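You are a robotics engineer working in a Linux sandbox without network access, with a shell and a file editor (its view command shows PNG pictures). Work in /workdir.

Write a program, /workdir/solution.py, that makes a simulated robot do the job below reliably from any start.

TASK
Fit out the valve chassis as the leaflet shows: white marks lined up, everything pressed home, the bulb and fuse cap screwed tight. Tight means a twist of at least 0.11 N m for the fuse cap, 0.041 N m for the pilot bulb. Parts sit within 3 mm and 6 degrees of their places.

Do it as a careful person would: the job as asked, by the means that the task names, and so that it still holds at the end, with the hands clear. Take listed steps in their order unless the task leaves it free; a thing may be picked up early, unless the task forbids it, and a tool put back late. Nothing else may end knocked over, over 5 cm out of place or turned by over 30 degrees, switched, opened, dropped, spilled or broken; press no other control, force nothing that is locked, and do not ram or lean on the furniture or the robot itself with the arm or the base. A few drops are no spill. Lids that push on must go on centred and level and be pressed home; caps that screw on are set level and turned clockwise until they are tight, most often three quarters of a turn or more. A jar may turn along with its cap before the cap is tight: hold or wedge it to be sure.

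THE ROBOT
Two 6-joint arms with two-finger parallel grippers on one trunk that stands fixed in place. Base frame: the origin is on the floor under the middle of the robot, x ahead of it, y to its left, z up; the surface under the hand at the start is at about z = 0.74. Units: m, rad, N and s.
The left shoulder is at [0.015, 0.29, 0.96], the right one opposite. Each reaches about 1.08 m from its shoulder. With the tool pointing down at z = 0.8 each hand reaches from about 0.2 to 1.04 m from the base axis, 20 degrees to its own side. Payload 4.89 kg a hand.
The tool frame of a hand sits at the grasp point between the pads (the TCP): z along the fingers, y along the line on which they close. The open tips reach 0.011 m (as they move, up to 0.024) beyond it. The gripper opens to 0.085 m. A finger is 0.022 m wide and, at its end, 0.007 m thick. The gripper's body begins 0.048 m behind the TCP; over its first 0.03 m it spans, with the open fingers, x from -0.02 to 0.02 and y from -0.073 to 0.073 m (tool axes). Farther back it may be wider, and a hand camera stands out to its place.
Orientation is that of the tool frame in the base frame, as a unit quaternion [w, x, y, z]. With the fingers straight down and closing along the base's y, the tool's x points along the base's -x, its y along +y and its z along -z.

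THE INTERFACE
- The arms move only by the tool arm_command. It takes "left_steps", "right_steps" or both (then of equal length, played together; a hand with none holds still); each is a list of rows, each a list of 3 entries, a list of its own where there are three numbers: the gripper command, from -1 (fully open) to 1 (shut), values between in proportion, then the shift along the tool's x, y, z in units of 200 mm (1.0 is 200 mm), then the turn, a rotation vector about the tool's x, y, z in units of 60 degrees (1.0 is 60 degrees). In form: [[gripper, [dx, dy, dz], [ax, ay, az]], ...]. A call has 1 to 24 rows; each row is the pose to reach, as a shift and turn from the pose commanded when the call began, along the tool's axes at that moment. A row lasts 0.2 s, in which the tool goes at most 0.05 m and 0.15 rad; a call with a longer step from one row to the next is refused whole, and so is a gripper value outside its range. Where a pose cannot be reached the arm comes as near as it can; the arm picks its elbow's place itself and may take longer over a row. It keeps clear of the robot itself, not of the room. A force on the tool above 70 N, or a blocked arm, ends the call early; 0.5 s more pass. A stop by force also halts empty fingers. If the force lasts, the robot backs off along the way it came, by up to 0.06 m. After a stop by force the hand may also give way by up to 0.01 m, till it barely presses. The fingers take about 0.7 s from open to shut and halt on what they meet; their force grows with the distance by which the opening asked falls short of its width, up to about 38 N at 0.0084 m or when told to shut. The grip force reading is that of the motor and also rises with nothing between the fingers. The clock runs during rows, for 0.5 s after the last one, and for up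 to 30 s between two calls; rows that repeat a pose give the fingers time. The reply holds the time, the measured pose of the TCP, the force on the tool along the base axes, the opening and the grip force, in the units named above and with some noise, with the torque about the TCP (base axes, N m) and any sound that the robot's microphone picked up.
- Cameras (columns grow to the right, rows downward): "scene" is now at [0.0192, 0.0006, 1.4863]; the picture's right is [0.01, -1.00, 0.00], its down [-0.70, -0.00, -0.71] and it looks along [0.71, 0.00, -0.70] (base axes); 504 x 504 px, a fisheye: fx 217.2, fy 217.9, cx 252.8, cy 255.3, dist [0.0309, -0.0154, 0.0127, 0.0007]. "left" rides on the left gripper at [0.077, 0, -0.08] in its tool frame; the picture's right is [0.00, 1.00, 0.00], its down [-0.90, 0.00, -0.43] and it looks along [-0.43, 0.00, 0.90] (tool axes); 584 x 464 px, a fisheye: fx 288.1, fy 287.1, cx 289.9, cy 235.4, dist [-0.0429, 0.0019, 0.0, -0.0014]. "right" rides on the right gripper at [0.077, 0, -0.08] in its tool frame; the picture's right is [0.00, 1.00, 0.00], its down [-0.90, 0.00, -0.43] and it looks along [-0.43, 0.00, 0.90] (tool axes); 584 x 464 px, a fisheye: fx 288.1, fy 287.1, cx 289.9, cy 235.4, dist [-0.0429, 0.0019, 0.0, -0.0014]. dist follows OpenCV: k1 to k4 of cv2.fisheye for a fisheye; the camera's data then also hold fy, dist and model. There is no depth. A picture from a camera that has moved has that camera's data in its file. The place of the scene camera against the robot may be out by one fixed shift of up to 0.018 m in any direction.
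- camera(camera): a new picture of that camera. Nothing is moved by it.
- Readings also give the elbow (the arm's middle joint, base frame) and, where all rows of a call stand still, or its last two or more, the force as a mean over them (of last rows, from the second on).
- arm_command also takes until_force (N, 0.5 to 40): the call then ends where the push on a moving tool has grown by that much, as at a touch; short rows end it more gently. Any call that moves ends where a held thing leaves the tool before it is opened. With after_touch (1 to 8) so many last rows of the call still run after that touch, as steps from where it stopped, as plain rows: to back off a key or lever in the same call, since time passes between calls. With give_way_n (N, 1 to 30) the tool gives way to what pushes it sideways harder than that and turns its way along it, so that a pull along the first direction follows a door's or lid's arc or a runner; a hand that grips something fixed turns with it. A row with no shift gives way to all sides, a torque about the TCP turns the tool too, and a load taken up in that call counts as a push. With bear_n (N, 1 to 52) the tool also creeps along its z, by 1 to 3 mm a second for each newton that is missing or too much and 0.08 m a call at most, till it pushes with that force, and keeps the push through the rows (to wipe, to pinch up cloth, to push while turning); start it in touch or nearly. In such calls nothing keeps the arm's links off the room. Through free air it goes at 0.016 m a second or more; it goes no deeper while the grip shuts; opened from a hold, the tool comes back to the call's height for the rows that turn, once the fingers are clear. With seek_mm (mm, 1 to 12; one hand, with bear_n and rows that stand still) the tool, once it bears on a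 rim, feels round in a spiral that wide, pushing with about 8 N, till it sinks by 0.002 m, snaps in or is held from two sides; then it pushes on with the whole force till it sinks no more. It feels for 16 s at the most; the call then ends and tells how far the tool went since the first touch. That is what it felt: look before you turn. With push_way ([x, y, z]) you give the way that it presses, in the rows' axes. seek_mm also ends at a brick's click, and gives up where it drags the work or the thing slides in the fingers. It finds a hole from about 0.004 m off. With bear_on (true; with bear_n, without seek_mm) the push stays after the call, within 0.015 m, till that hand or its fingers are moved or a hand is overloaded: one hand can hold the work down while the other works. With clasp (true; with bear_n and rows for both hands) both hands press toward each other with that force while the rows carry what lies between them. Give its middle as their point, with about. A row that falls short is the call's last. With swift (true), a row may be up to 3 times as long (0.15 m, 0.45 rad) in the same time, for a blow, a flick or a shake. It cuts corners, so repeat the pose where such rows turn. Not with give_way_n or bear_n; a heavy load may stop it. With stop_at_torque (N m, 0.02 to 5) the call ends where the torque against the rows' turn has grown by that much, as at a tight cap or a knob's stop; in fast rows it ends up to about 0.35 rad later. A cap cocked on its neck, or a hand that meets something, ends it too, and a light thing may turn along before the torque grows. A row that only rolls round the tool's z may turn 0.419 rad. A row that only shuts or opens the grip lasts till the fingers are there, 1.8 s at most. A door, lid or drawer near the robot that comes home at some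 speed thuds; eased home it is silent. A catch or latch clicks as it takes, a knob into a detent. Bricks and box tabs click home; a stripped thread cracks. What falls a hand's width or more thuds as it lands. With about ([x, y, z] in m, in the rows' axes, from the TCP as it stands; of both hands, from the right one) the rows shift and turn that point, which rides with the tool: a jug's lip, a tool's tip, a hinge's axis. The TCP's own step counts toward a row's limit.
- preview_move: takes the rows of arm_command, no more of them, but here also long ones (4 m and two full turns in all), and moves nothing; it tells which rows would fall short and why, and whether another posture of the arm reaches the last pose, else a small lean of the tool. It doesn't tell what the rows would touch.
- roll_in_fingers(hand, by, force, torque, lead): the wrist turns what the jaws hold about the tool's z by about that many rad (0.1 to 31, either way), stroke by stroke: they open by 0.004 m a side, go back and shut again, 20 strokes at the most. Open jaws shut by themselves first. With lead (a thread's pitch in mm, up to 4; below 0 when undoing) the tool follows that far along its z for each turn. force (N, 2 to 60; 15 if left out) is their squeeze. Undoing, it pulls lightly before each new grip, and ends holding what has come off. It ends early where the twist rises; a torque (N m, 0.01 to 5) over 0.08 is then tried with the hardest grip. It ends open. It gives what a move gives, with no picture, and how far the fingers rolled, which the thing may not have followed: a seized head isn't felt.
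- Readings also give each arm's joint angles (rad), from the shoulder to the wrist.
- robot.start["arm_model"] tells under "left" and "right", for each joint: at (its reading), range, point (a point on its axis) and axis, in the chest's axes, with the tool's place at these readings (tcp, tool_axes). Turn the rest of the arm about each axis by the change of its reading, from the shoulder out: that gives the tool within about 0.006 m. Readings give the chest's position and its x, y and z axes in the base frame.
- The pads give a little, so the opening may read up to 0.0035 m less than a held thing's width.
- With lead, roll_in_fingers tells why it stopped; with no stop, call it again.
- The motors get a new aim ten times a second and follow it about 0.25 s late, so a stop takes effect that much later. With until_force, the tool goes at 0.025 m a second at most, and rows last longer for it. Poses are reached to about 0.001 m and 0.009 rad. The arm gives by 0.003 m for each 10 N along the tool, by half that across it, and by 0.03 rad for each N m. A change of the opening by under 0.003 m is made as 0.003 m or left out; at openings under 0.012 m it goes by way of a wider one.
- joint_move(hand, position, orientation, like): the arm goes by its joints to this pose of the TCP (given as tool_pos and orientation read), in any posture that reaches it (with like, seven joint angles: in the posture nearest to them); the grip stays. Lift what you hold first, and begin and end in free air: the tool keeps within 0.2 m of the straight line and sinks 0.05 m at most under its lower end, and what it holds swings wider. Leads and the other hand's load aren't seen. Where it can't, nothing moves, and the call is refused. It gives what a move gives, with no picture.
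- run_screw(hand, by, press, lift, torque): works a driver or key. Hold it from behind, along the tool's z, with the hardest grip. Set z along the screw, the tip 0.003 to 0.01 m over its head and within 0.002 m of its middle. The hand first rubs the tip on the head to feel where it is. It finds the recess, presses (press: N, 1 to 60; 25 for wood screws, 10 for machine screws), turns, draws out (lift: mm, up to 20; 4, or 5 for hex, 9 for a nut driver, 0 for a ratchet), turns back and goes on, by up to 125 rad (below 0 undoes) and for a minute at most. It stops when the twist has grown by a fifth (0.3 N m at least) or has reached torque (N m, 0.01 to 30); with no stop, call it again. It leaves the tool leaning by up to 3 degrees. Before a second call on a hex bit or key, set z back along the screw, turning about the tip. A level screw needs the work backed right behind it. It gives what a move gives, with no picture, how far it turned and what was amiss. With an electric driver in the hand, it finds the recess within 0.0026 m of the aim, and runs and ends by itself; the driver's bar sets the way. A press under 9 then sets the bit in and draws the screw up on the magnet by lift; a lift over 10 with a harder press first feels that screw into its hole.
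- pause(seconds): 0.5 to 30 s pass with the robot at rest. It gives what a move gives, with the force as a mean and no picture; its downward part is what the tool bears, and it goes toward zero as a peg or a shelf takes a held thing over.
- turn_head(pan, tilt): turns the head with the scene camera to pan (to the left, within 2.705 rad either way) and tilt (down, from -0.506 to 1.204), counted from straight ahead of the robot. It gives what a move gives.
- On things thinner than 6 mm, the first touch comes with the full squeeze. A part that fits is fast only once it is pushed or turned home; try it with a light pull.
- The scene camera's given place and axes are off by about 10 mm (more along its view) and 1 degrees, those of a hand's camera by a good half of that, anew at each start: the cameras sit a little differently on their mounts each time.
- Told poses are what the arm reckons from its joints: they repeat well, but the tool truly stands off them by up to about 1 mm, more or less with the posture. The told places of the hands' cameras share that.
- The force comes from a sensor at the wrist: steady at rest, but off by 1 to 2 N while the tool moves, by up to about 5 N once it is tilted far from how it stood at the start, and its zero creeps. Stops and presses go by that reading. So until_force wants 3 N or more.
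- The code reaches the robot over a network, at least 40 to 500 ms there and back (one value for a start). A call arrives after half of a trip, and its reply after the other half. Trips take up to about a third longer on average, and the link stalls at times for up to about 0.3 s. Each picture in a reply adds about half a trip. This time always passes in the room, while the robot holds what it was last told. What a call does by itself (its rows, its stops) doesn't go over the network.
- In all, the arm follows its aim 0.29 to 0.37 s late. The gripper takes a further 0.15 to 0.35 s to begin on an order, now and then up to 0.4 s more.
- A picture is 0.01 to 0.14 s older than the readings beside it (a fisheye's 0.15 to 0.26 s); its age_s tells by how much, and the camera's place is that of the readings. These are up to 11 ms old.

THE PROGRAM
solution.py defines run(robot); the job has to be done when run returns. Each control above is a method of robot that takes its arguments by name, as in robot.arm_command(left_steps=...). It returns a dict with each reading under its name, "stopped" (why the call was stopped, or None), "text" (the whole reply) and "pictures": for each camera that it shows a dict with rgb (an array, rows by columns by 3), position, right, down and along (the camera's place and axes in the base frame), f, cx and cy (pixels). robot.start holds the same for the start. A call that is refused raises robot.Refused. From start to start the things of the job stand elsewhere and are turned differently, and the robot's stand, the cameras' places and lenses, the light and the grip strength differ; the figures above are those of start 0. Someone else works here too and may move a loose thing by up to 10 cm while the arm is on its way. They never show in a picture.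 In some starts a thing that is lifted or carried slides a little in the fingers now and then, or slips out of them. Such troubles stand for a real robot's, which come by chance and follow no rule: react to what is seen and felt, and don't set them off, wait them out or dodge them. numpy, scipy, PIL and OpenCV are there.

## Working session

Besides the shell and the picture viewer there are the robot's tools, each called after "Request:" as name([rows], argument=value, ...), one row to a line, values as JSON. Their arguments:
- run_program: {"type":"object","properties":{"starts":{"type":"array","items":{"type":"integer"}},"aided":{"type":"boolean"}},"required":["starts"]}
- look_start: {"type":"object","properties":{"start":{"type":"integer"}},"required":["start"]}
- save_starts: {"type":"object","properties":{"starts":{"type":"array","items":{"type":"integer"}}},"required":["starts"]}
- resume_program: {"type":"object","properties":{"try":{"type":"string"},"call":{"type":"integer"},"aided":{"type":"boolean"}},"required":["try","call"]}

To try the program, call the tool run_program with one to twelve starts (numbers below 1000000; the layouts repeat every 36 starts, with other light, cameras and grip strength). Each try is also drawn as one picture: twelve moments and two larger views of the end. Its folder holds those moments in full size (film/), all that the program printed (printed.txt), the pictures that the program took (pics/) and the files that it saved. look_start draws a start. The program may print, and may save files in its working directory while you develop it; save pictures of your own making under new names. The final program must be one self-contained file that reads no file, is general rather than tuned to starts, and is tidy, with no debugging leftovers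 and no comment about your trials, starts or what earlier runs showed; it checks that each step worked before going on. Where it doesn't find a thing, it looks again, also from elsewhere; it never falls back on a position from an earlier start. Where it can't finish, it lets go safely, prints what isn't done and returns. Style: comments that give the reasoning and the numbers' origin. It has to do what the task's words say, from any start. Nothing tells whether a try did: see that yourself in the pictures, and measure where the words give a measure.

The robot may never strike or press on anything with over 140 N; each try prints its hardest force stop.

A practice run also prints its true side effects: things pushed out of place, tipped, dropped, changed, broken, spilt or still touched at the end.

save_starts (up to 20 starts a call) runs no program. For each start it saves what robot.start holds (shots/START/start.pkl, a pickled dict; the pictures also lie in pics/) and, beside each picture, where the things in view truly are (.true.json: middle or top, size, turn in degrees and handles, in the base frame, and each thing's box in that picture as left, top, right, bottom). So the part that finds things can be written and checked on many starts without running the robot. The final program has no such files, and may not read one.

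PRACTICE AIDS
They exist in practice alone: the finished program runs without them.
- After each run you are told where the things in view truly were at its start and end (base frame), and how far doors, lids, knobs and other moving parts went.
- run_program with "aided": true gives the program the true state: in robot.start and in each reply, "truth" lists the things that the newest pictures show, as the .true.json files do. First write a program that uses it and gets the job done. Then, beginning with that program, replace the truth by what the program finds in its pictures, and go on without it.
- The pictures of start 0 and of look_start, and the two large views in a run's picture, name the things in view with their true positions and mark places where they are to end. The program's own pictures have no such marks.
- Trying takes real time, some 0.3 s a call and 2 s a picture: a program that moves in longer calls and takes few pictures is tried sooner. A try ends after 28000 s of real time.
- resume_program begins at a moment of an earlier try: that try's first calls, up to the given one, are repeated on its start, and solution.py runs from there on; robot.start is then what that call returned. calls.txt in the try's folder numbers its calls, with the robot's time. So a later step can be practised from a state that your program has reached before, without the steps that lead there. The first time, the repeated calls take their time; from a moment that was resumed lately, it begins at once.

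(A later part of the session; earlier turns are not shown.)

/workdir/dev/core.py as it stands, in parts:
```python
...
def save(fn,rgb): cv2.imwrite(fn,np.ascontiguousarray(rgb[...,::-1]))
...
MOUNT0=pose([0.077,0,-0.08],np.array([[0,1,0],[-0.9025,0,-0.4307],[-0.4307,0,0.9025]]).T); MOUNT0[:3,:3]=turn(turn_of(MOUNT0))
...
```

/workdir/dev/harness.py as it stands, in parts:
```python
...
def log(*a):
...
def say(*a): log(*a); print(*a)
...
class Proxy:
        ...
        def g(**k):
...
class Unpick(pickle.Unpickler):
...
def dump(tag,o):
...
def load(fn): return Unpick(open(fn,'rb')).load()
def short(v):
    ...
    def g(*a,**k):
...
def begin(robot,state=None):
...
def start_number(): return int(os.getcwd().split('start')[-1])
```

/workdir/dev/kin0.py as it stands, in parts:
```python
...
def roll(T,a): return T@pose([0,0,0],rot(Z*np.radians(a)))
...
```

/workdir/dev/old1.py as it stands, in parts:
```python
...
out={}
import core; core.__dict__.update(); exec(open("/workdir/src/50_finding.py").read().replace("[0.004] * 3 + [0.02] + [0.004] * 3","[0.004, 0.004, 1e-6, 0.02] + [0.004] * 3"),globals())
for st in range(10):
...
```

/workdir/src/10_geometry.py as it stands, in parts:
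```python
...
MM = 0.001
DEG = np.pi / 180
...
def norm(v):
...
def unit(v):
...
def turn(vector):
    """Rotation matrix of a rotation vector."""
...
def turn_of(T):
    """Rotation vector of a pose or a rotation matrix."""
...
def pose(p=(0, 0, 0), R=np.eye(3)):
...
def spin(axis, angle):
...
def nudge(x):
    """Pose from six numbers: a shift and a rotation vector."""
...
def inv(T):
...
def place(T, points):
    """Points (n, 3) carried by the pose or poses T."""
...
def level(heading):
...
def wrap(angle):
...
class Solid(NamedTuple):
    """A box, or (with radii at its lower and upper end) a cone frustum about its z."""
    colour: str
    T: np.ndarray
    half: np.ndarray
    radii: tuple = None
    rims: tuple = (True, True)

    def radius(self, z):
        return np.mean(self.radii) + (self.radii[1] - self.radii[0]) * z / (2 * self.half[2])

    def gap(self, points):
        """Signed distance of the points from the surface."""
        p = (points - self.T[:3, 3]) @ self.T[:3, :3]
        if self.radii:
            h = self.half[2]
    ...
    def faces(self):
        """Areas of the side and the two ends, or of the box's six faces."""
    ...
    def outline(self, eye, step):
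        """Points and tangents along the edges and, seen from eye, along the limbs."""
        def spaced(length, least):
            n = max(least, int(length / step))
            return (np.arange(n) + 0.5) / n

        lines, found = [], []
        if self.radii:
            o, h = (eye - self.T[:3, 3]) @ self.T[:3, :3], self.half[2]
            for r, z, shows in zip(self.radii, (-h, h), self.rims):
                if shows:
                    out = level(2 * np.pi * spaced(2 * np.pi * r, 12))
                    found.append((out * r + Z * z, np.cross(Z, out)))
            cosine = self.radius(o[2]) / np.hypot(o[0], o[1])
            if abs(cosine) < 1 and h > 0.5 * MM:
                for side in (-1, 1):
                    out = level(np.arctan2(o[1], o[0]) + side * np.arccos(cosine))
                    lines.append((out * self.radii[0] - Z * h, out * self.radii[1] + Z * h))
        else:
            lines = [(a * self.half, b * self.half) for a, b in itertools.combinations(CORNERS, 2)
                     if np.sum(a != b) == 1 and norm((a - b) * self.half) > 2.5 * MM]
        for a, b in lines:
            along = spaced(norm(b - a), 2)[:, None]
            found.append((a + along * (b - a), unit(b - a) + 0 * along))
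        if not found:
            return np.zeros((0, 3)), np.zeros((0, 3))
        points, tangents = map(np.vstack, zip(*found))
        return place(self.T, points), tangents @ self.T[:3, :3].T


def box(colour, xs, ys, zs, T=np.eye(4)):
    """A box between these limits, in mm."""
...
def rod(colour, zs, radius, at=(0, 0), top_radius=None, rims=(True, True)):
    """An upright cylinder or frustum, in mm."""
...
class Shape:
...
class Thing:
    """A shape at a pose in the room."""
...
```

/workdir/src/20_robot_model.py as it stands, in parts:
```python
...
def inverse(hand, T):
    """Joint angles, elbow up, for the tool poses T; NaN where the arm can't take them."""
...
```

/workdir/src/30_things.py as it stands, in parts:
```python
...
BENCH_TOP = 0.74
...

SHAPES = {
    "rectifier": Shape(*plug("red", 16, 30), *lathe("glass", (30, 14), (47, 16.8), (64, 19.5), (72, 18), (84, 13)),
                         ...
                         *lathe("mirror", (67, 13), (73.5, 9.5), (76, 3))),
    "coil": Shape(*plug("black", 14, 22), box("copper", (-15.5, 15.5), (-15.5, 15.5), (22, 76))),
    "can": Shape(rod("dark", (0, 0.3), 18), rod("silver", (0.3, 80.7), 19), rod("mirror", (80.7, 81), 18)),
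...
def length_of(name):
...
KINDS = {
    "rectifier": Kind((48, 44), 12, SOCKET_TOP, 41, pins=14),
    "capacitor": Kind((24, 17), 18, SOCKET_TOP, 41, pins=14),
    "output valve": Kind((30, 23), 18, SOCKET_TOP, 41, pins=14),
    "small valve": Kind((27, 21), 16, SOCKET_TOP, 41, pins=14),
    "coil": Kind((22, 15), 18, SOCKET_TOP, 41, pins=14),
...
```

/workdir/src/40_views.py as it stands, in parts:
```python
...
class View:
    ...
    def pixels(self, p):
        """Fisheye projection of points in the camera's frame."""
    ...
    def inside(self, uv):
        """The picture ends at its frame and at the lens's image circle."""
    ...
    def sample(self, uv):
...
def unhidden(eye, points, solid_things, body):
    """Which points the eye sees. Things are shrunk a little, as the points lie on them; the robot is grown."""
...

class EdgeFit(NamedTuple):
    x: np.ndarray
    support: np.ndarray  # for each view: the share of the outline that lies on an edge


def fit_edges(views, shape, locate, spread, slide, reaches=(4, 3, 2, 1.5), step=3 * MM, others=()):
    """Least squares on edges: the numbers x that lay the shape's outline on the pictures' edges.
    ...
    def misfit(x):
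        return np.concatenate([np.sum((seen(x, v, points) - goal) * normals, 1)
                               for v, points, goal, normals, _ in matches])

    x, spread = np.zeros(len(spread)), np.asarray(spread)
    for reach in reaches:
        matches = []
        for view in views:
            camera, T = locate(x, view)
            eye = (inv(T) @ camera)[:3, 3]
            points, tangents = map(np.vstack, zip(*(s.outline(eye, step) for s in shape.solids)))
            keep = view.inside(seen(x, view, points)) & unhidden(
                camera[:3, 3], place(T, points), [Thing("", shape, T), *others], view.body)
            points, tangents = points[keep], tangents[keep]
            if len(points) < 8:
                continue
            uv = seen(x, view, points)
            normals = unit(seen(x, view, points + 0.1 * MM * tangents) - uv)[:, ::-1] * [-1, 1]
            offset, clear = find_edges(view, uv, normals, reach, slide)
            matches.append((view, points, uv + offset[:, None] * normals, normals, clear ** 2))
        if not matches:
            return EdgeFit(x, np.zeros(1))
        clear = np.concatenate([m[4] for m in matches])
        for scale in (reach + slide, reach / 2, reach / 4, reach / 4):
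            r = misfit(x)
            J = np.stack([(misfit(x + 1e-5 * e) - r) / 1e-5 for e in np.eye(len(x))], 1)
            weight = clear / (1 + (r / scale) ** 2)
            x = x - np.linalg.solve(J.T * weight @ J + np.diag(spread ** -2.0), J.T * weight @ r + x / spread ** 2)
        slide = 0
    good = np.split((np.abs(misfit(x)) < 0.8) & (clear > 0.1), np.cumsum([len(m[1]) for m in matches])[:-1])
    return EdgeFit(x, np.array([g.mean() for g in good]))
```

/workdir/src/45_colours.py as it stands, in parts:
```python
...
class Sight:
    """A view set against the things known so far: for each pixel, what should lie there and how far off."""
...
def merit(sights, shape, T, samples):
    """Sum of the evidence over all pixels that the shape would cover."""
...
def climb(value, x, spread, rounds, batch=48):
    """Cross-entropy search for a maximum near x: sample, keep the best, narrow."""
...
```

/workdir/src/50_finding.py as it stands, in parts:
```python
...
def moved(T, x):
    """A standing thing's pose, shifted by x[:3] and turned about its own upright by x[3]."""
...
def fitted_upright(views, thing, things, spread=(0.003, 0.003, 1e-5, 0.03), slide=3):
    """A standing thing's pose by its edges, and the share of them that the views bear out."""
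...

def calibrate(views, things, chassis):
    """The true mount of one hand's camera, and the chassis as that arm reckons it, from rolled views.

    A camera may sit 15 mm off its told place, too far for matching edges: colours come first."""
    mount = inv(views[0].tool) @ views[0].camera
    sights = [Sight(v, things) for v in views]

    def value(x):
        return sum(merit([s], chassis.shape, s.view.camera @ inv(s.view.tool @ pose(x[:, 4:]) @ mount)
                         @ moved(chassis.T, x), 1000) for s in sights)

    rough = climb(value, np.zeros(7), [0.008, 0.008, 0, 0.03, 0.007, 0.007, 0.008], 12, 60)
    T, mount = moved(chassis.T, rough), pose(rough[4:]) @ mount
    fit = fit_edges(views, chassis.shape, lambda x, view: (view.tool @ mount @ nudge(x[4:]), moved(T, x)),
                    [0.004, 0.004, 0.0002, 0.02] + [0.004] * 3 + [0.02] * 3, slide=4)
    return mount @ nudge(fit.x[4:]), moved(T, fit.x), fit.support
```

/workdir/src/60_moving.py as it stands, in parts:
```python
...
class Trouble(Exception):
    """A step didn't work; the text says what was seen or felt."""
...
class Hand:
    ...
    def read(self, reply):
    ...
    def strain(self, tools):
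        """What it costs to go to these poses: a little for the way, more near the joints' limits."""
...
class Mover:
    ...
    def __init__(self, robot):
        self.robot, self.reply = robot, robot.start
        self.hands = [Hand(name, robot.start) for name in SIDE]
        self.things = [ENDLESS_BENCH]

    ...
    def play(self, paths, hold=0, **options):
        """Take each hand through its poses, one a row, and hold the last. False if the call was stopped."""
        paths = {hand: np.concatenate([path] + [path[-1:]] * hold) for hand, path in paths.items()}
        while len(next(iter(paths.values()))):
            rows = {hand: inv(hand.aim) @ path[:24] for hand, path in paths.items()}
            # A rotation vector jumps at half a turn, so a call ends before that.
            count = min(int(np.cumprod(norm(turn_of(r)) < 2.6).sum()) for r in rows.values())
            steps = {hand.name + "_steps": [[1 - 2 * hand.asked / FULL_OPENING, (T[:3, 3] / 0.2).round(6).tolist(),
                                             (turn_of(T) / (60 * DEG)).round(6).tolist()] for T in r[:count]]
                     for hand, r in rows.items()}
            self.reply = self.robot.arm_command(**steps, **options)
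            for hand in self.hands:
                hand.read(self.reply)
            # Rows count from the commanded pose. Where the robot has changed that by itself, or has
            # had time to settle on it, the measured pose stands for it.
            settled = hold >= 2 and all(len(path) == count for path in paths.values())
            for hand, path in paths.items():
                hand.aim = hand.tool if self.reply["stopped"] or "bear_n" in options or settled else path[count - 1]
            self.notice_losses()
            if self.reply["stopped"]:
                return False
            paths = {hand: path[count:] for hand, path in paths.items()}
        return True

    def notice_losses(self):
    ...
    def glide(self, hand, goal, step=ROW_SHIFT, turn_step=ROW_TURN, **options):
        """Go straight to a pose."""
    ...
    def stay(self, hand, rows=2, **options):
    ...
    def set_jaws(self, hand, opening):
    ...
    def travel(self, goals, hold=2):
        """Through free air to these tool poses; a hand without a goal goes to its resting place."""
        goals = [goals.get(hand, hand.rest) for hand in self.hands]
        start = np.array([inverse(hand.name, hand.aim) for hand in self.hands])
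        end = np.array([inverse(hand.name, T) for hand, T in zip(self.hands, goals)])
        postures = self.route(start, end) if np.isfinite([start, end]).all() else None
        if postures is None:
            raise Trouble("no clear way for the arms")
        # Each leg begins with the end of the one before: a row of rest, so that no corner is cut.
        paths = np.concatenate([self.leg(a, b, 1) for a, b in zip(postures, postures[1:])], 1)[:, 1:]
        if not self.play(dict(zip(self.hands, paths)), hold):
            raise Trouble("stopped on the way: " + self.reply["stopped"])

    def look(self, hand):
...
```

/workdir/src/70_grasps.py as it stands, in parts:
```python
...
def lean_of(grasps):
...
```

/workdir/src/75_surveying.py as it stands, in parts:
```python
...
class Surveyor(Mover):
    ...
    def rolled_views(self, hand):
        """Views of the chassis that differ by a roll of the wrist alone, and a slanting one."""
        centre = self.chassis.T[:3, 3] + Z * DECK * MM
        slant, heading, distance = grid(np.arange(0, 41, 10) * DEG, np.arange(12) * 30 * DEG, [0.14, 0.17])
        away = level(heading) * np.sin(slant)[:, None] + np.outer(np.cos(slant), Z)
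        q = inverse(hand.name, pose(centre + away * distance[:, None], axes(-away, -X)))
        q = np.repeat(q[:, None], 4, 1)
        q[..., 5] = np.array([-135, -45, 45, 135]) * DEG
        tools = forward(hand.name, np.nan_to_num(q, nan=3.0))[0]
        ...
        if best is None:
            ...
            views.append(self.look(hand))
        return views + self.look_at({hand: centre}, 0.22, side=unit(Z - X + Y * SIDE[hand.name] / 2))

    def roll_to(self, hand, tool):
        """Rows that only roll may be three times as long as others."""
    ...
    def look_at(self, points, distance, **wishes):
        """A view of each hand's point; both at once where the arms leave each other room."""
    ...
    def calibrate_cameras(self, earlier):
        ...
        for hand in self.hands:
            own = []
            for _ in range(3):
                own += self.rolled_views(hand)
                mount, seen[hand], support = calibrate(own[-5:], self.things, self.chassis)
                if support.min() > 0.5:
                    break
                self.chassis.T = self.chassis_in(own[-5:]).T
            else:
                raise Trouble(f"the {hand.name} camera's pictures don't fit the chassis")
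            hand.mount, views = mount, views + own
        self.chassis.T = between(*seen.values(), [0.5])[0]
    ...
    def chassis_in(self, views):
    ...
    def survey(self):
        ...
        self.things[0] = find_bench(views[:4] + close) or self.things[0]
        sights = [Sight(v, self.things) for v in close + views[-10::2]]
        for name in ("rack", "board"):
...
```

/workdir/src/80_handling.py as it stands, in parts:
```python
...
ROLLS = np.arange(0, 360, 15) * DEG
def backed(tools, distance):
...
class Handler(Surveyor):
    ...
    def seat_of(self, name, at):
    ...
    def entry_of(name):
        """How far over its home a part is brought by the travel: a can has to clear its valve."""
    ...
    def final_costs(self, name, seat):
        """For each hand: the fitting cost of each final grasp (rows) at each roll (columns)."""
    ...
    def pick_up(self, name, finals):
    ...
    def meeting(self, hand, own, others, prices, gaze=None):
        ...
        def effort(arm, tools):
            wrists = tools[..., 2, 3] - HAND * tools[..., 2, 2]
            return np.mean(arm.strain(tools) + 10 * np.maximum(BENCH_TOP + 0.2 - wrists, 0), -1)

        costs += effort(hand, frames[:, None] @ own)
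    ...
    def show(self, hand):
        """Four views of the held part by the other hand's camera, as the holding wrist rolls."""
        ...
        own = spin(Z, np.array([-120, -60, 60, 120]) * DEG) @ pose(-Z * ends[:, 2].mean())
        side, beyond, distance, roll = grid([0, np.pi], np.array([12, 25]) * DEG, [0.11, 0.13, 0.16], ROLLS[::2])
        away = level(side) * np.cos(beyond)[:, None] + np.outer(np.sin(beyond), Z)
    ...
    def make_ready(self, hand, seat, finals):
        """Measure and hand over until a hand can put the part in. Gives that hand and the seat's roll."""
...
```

View /workdir/tmp/a.png

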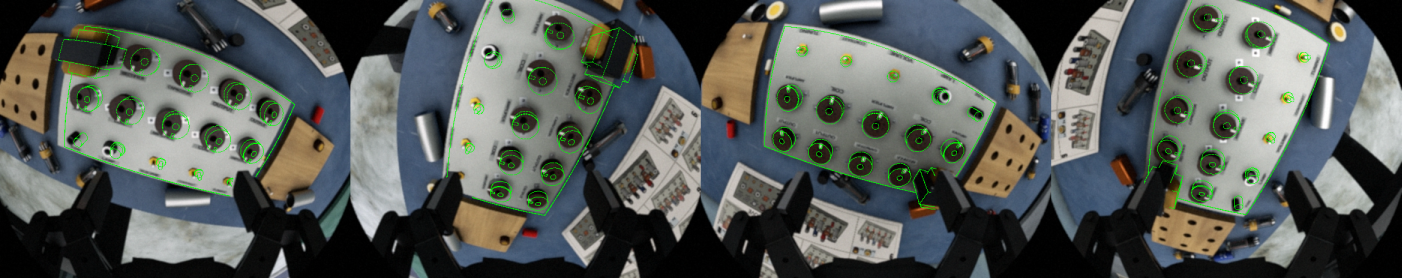

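```bash
cd /workdir; python - <<'E'
s=open('src/50_finding.py').read()
a=s.index('def calibrate(views')
s=s[:a]+'''def calibrate(views, chassis):
    """The true mount of one hand's camera, and the chassis as that arm reckons it, from rolled views.

    A camera may sit 15 mm off its told place, which is some 20 pixels here: so the first slide is long."""
    mount, T = inv(views[0].tool) @ views[0].camera, chassis.T
    for slide, reaches in ((28, (8, 6)), (8, (5, 3)), (2, (3, 2, 1.5))):
        fit = fit_edges(views, chassis.shape, lambda x, view: (view.tool @ mount @ nudge(x[4:]), moved(T, x)),
                        [0.006, 0.006, 0.0001, 0.03] + [0.006] * 3 + [0.01] * 3, slide, reaches)
        mount, T = mount @ nudge(fit.x[4:]), moved(T, fit.x)
    return mount, T, fit.support
'''
open('src/50_finding.py','w').write(s)
s=open('src/75_surveying.py').read()
s=s.replace("calibrate(own[-5:], self.things, self.chassis)","calibrate(own[-5:], self.chassis)").replace("+ Z * DECK * MM\n        slant","+ Z * (SOCKET_TOP + 5) * MM\n        slant").replace("[0.14, 0.17])","[0.125, 0.16])")
open('src/75_surveying.py','w').write(s)
E
cat > tmp/c.py <<'E'
import sys,glob; sys.path.insert(0,'/workdir/dev')
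from harness import *
for f in sorted(glob.glob('runs/013_start*/rec/*calibrate*')):
    (views,things,ch),k,tr=load(f); o=[]; T0=ch.T; t=time.time(); c0=[v.tool@MOUNT0 for v in views]
    for i in range(5):
        ch.T=moved(T0,RANDOM.normal(0,1,4)*[.005,.005,0,.025]*(i>0)); d=pose(RANDOM.normal(0,.003,3)*(i>0))
        for v,c in zip(views,c0): v.camera=c@d
        m,T,s=calibrate(views,ch); o.append('%.2f'%s.min())
        if i==0: print(f[9:22],short(m),short(T),end=' ')
    print(o,'%.1f'%((time.time()-t)/5))
E
python tmp/c.py
```

```text
start0/rec/00 <[71.7, 0.3, -76.6] z[-0.426, 0.01, 0.904]> <[782.9, -70.0, 740.0] z[0.0, 0.0, 1.0]> ['0.81', '0.81', '0.81', '0.81', '0.81'] 1.1
start0/rec/00 <[71.4, -2.3, -76.5] z[-0.425, 0.025, 0.905]> <[782.6, -70.1, 740.0] z[0.0, 0.0, 1.0]> ['0.79', '0.79', '0.79', '0.79', '0.79'] 1.3
start0/rec/00 <[72.3, 0.6, -87.0] z[-0.375, 0.007, 0.927]> <[783.3, -70.1, 740.0] z[0.0, 0.0, 1.0]> ['0.39', '0.85', '0.85', '0.86', '0.85'] 1.1
start1/rec/00 <[87.1, -3.7, -82.1] z[-0.433, 0.008, 0.901]> <[831.4, -121.6, 740.0] z[0.0, 0.0, 1.0]> ['0.83', '0.83', '0.83', '0.83', '0.83'] 1.1
start1/rec/00 <[80.0, 7.1, -87.2] z[-0.437, -0.009, 0.899]> <[830.9, -120.2, 740.0] z[0.0, 0.0, 1.0]> ['0.86', '0.86', '0.86', '0.86', '0.86'] 1.1
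start2/rec/00 <[79.5, 2.8, -76.6] z[-0.432, 0.006, 0.902]> <[783.7, -20.4, 740.0] z[0.0, 0.0, 1.0]> ['0.85', '0.85', '0.85', '0.85', '0.85'] 1.1
start2/rec/00 <[73.3, -0.1, -73.0] z[-0.429, 0.008, 0.903]> <[783.1, -20.0, 740.0] z[0.0, 0.0, 1.0]> ['0.78', '0.78', '0.78', '0.78', '0.78'] 1.1
start2/rec/00 <[73.3, -0.3, -73.0] z[-0.429, 0.009, 0.903]> <[783.0, -19.9, 740.0] z[0.0, 0.0, 1.0]> ['0.84', '0.83', '0.83', '0.84', '0.83'] 1.4
start2/rec/00 <[73.4, 1.9, -72.8] z[-0.43, -0.004, 0.903]> <[783.0, -19.9, 740.0] z[0.0, 0.0, 1.0]> ['0.81', '0.81', '0.81', '0.81', '0.81'] 1.4
```

```bash
cd /workdir; python - <<'E'
import re
s=open('src/75_surveying.py').read()
s=s.replace('''        return views + self.look_at({hand: centre}, 0.22, side=unit(Z - X + Y * SIDE[hand.name] / 2))
''','''        for end in (-0.12, 0.12):
            views += self.look_at({hand: centre + end * self.chassis.T[:3, 0] + Z * 0.01}, 0.2)
        return views
''').replace('''        """Views of the chassis that differ by a roll of the wrist alone, and a slanting one."""''','''        """Views of the chassis for finding a camera's mount.

        Four differ by a roll of the wrist alone, which shows where the camera is from the tool's
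        axis. Two more, over the chassis's ends, tell a turned camera from a turned chassis."""''')
s=s.replace('''                own += self.rolled_views(hand)
                mount, seen[hand], support = calibrate(own[-5:], self.chassis)
                if support.min() > 0.5:
                    break
                self.chassis.T = self.chassis_in(own[-5:]).T
''','''                own = self.rolled_views(hand)
                mount, seen[hand], support = calibrate(own, self.chassis)
                if support.min() > 0.55:
                    break
                self.chassis.T = self.chassis_in(own).T
''').replace("            own = []\n","").replace("hand.mount, views = mount, views + own","hand.mount, self.chassis.T, views = mount, seen[hand], views + own")
s=s.replace("close + views[-10::2]","close + views[-12::2]")
open('src/75_surveying.py','w').write(s)

s=open('src/60_moving.py').read()
s=s.replace('''            settled = hold >= 2 and all(len(path) == count for path in paths.values())
            for hand, path in paths.items():
                hand.aim = hand.tool if self.reply["stopped"] or "bear_n" in options or settled else path[count - 1]
            self.notice_losses()
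            if self.reply["stopped"]:
                return False
''','''            self.halt = self.reply["stopped"] or ("out of reach" in self.reply["text"] and "a pose was out of reach")
            settled = hold >= 2 and all(len(path) == count for path in paths.values())
            for hand, path in paths.items():
                hand.aim = hand.tool if self.halt or "bear_n" in options or settled else path[count - 1]
            self.notice_losses()
            if self.halt:
                return False
''').replace("self.robot, self.reply = robot, robot.start","self.robot, self.reply, self.halt = robot, robot.start, None").replace('"stopped on the way: " + self.reply["stopped"]','"stopped on the way: " + self.halt')
open('src/60_moving.py','w').write(s)
s=open('src/75_surveying.py').read().replace('self.reply["stopped"]','self.halt'); open('src/75_surveying.py','w').write(s)

s=open('src/80_handling.py').read()
s=s.replace('''            return np.mean(arm.strain(tools) + 10 * np.maximum(BENCH_TOP + 0.2 - wrists, 0), -1)
''','''            # The wrist can't roll through its end stop on the way from one pose to the next.
            jumps = np.any(np.abs(np.diff(inverse(arm.name, tools)[..., 5])) > 2.5, -1)
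            return np.where(jumps, np.inf, np.mean(arm.strain(tools) + 10 * np.maximum(BENCH_TOP + 0.2 - wrists, 0), -1))
''')
s=s.replace("[0.11, 0.13, 0.16], ROLLS[::2])","np.array([0.1, 0.12, 0.15]) + np.ptp(ends[:, 0]) / 4, ROLLS[::2])")
open('src/80_handling.py','w').write(s)

s=open('src/10_geometry.py').read()
s=s.replace("    rims: tuple = (True, True)\n","    rims: tuple = (True, True)  # whether the edges round each end show; a box may lack its upright ones\n")
s=s.replace("if np.sum(a != b) == 1 and norm((a - b) * self.half) > 2.5 * MM]","if np.sum(a != b) == 1 and norm((a - b) * self.half) > 2.5 * MM\n                     and (all(self.rims) or a[2] == b[2])]")
open('src/10_geometry.py','w').write(s)
s=open('src/30_things.py').read()
s=s.replace('''box("copper", (-15.5, 15.5), (-15.5, 15.5), (22, 76))),''','''*rounded("copper", 16, 4, (22, 76))),''')
s=s.replace('''SHAPES = {''','''def rounded(colour, half, radius, zs):
    """A square prism with rounded upright edges."""
    flat = half - radius
    return [box(colour, (-x, x), (-y, y), zs)._replace(rims=(False, False)) for x, y in ((half, flat), (flat, half))] + [
        rod(colour, zs, radius, at, rims=(False, False)) for at in itertools.product((-flat, flat), repeat=2)]


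SHAPES = {''',1)
open('src/30_things.py','w').write(s)

s=open('src/40_views.py').read()
s=s.replace('''            points, tangents = map(np.vstack, zip(*(s.outline(eye, step) for s in shape.solids)))
''','''            lines = [s.outline(eye, step) for s in shape.solids]
            trust = np.repeat([EDGE_TRUST.get(s.colour, 1) for s in shape.solids], [len(line[0]) for line in lines])
            points, tangents = map(np.vstack, zip(*lines))
''').replace("keep = view.inside(seen(x, view, points)) & unhidden(","keep = (trust > 0) & view.inside(seen(x, view, points)) & unhidden(")
s=s.replace("normals, clear ** 2))","normals, clear ** 2, trust[keep]))").replace("for v, points, goal, normals, _ in matches])","for v, points, goal, normals, *_ in matches])")
s=s.replace("clear = np.concatenate([m[4] for m in matches])","clear, trust = np.concatenate([m[4:] for m in matches], 1)").replace("weight = clear / (1","weight = trust * clear / (1")
s=s.replace("np.array([g.mean() for g in good]))","np.array([np.average(g, weights=m[5]) for g, m in zip(good, matches)]))")
s=s.replace("class EdgeFit(NamedTuple):",'''# Glass shows only a faint outline, and a ring of pins has no smooth one.
EDGE_TRUST = {"glass": 0.25, "mirror": 0.5, "pins": 0}


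class EdgeFit(NamedTuple):''')
open('src/40_views.py','w').write(s)
E
cat > src/55_in_hand.py <<'E'


# ---------------------------------------------------------------- a part in a hand

@lru_cache(maxsize=None)
def opaque(name):
    """The part without what takes its colour from what lies behind or around it."""
    return Shape(*[s for s in SHAPES[name].solids if s.colour not in EDGE_TRUST])


def grip_in(views, things, name, grip, spread):
    """The part's pose in the holding tool's frame, and the share of its edges that the views bear out.

    The holder rolls between the views and the camera stays. So the pictures also tell how far the
    two arms' reckonings disagree, and that error drops out."""
    station = pose(Z * np.clip(inv(grip)[2, 3], 0, length_of(name)))

    def changed(grip, x):
        pivot = grip @ station
        return pose(x[..., :3] + pivot[:3, 3], turn(x[..., 3:6]) @ pivot[:3, :3]) @ inv(station)

    def by_edges(start):
        fit = fit_edges(views, SHAPES[name], lambda x, v: (pose(x[6:]) @ v.camera, v.holder @ changed(start, x)),
                        [2 * MM, 0.3 * MM, 2 * MM, 0.005, 0.04, 0.005] + [0.4 * MM] * 3, 3, (4, 3, 2, 1.5), 1.2 * MM)
        return changed(start, fit.x), fit.support.mean()

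    sights = [Sight(v, things, with_room=True) for v in views]

    def value(x):
        return sum(merit([s], opaque(name), s.view.holder @ changed(grip, x), 500) for s in sights)

    # Between flat pads a part can slide along them and swing about the line on which they close.
    slides = spread * np.array([2.5 * MM, 0.2 * MM, 2.5 * MM, 0, 0.06, 0])
    return max([by_edges(grip)] + [by_edges(changed(grip, climb(value, np.zeros(6), slides, 7))) for _ in range(2)],
               key=lambda fit: fit[1])


def mark_scores(views, name, grip):
    """For each degree round the part's base: how much whiter than the base it is over the base's whole height."""
    band = SHAPES[name].solids[2]
    heights = band.T[2, 3] + (band.half[2] - 1.2 * MM) * np.linspace(-1, 1, 7)
    out = level((np.arange(360) - 90) * DEG)
    points = (out * band.radii[0])[None] + np.outer(heights, Z)[:, None]
    total, count = np.zeros((2, 360))
    for view in views:
        T = view.holder @ grip
        eye, room = view.camera[:3, 3], place(T, points.reshape(-1, 3))
        uv = view.pixels(place(inv(view.camera), room))
        seen = (view.inside(uv) & unhidden(eye, room, [Thing(name, SHAPES[name], T)], view.body)).reshape(7, 360)
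        facing = np.sum(unit((inv(T) @ view.camera)[:3, 3] - points[3]) * out, 1)
        usable = (seen.sum(0) >= 4) & (facing > 0.25)
        if usable.sum() < 25:
            continue
        # White is high in the weakest colour. Print leaves the base's ends bare, the mark doesn't.
        white = np.log(view.sample(uv.reshape(7, 360, 2)).min(-1) + 25)
        white = np.where(seen, white, np.inf).min(0)[usable]
        total[usable] += (white - np.median(white)) * facing[usable] ** 2
        count[usable] += facing[usable] ** 2
    return np.where(count > 0, total / np.maximum(count, 1e-9), np.nan)


def mark_in(views, name, grip):
    """The angle about the part's axis from its frame's -y to its white mark; None if that doesn't show."""
    scores = mark_scores(views, name, grip)
    # The stripe is about 12 degrees wide, with bare base on both sides.
    inner = np.mean([np.roll(scores, k) for k in range(-3, 4)], 0)
    sides = np.maximum(*[np.mean([np.roll(scores, s * k) for k in range(11, 15)], 0) for s in (-1, 1)])
    stripe = np.nan_to_num(inner - sides, nan=-1.0)
    peak = stripe.argmax()
    if stripe[peak] < 0.35:
        return None
    around = np.arange(peak - 11, peak + 12)
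    weights = np.clip(np.nan_to_num(scores[around % 360]) - sides[peak] - 0.3 * stripe[peak], 0, 0.4 * stripe[peak])
    return np.average(around, weights=weights) * DEG
E
cat > dev/vmark.py <<'E'
import sys,glob; sys.path.insert(0,'/workdir/dev')
from harness import *
rows=[]
for fn in sys.argv[1:]:
    (views,things,name,grip,spread),k,truth=load(fn); t=time.time(); g,sup=grip_in(views,things,name,grip,spread); t=time.time()-t
    if not KINDS[name].pins: continue
    sc=mark_scores(views,name,g); a=mark_in(views,name,g)
    inner = np.mean([np.roll(sc, k) for k in range(-3, 4)], 0); sides = np.maximum(*[np.mean([np.roll(sc, s * k) for k in range(11, 15)], 0) for s in (-1, 1)]); st=np.nan_to_num(inner-sides,nan=-1); p=st.argmax(); s2=np.where(np.abs(wrap((np.arange(360)-p)*DEG))>20*DEG,st,-1).max()
    print(fn[5:-12],name,short(g),'%.2f'%sup,a and '%.1f'%np.degrees(a),'best %.2f next %.2f cover %d t%.1f'%(st[p],s2,(st>-1).sum(),t))
    rows.append(np.repeat(np.where(np.isnan(sc)[:,None],[0,0,120],(np.clip(np.nan_to_num(sc)+.3,0,1.5)*170)[:,None])[None],12,0).astype(np.uint8)); rows.append(rows[-1][:2]*0+255)
save('tmp/a.png',cv2.resize(np.vstack(rows),None,fx=2,fy=1))
E
python dev/vmark.py runs/013_start*/rec/*grip_in*
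```

```text
013_start0/rec/0069 rectifier <[-36.5, 0.6, 13.2] z[1.0, -0.002, -0.004]> 0.56 164.7 best 1.24 next 0.16 cover 184 t0.8
013_start0/rec/0082 rectifier <[-0.3, -1.1, 77.1] z[0.012, 0.006, -1.0]> 0.58 None best 0.25 next 0.06 cover 208 t0.7
013_start0/rec/0105 coil <[37.2, -0.8, 15.3] z[-1.0, 0.003, -0.014]> 0.43 None best 0.10 next 0.10 cover 209 t0.7
013_start0/rec/0119 coil <[1.3, -0.2, 78.3] z[-0.027, 0.002, -1.0]> 0.50 178.1 best 1.24 next 0.58 cover 345 t0.7
013_start1/rec/0059 capacitor <[-41.9, 0.0, 13.9] z[1.0, -0.001, -0.017]> 0.54 183.7 best 1.42 next 0.23 cover 189 t0.7
013_start1/rec/0073 capacitor <[-0.3, -0.4, 82.5] z[-0.003, 0.003, -1.0]> 0.77 184.9 best 1.57 next 0.35 cover 224 t0.6
013_start1/rec/0096 small valve <[21.6, 0.0, 14.9] z[-1.0, 0.001, 0.027]> 0.58 None best -0.05 next -0.11 cover 20 t0.6
013_start1/rec/0109 small valve <[1.3, 0.1, 72.3] z[-0.018, -0.001, -1.0]> 0.71 166.7 best 1.20 next 0.20 cover 343 t0.6
013_start2/rec/0078 output valve <[48.3, -0.7, 16.1] z[-1.0, 0.002, -0.014]> 0.53 163.6 best 1.71 next 0.06 cover 81 t0.7
013_start2/rec/0086 output valve <[48.3, -0.4, 15.2] z[-1.0, 0.002, -0.01]> 0.51 161.8 best 1.53 next 0.10 cover 90 t0.6
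```

```bash
cd /workdir; python - <<'E'
s=open('src/55_in_hand.py').read()
s=s.replace('''    return np.average(around, weights=weights) * DEG
''','''    angle = np.average(around, weights=weights)
    # A coil's mark is in the middle of one of its four faces.
    return (90 * round(angle / 90) if name == "coil" else angle) * DEG
''')
open('src/55_in_hand.py','w').write(s)
E
cat > src/90_fitting.py <<'E'


# ---------------------------------------------------------------- putting parts in

class Fitter(Handler):
    def height(self, hand):
        """How far the held part's foot is over its home, going by the hand."""
        return (hand.tool @ hand.grip)[2, 3] - BENCH_TOP - KINDS[hand.part.name].home * MM

    def bring_over(self, hand, at, roll):
        """Hold the part 4 mm over its socket. Gives the tool's pose with the part home."""
        name = hand.part.name

        def home():
            return self.seat_of(name, at) @ spin(Z, roll) @ inv(hand.grip)

        self.travel({hand: pose(Z * self.entry_of(name)) @ home()})
        hand.part.T = hand.tool @ hand.grip
        T, support = fitted_upright([self.look(hand)], self.chassis, self.things + [hand.part],
                                    (0.001, 0.001, 0.0005, 0.003), 2)
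        self.note = (T[:3, 3] - self.chassis.T[:3, 3]) * 1000, np.degrees(turn_of(inv(self.chassis.T) @ T)[2]), support
        tool = T @ inv(self.chassis.T) @ home()
        over = pose(Z * (KINDS[name].touch - KINDS[name].home + 4) * MM) @ tool
        if not self.glide(hand, over, step=0.01, hold=2, until_force=GUARD):
            raise Trouble(f"the {name} met something on its way down")
        self.glide(hand, over, hold=2)
        return tool
E
cat > solution.py <<'E'
import sys; sys.path.insert(0,'/workdir/dev')
from harness import *
def tell(c,h,tag):
    say(tag,'h%.1f'%(c.height(h)*1000 if h.part else 0),'F',h.force.round(1),'Mz %.3f'%h.torque[2],'w%.1f'%(h.opening*1000),(c.halt or '')[30:70],[l[:110] for l in c.reply['text'].split('\n') if l.startswith(('heard','the '))])
def run(robot):
    c=begin(robot); c.survey(); dump('state',c); say('survey',c.robot.t,len(c.loose),short(c.chassis.T),'%.2f'%np.degrees(turn_of(c.chassis.T)[2]))
    for i in {0:[0,1,3,7],1:[5,10,6,11],2:[12,14],4:[13,15],5:[16,17,18]}[start_number()]:
        name,at=JOB[i]; seat=c.seat_of(name,at); finals=c.final_costs(name,seat)
        h=c.pick_up(name,finals); h,roll=c.make_ready(h,seat,finals); tool=c.bring_over(h,at,roll); say(name,h.name,'lean %.0f'%np.degrees(lean_of(inv(h.grip))),short(c.note),'F',h.force)
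        c.glide(h,pose(-Z*0.006)@tool,step=0.002,until_force=4); tell(c,h,'touch'); down=(-h.aim[2,:3]).tolist()
        if KINDS[name].torque:
            c.stay(h,3,bear_n=4); tell(c,h,'bear'); done=False
            for k in range(6):
                while inverse(h.name,h.aim)[5]*SIDE[h.name]<2.0 and not done:
                    done=not c.glide(h,h.aim@spin(Z,0.8),turn_step=0.1,hold=3,bear_n=4,stop_at_torque=KINDS[name].torque*1.3); tell(c,h,'turn')
                if done: break
                p=h.part; h.part=None; w=h.opening; c.set_jaws(h,w+0.008); c.roll_to(h,h.aim@spin(Z,-2)); c.roll_to(h,h.aim@spin(Z,-2)); c.set_jaws(h,0); h.part=p
            c.stay(h,3); tell(c,h,'rest')
        else:
            if c.height(h)>(KINDS[name].touch-KINDS[name].home-1.5)*MM: c.stay(h,2,bear_n=10,seek_mm=4,push_way=down); tell(c,h,'seek')
            for f in (10,20,30,45)[:1 if name=='fuse' else 4]: c.stay(h,6,bear_n=f,push_way=down); tell(c,h,'bear%d'%f)
        p=h.part; p.T=h.tool@h.grip; h.part=None; c.wanted[name]-=1; c.set_jaws(h,h.opening+2*SEAT_PLAY); c.glide(h,backed(h.aim,0.06),step=0.02); c.things.append(p)
        v=c.look_at({h:p.T[:3,3]+[0,0,length_of(name)+0.01]},0.15,side=unit(Z-X)); dump('fitted',(v,c.things,c.robot.seen))
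        say([(t['centre'],t['yaw'],t['tilt'],t['foot_top_z']) for t in c.robot.seen if norm(np.array(t['centre'][:2])-seat[:2,3])<0.02 and 'chassis' not in t['name']],seat[:2,3],c.robot.t); dump('state',c)
E
```

```text
(no output)
```

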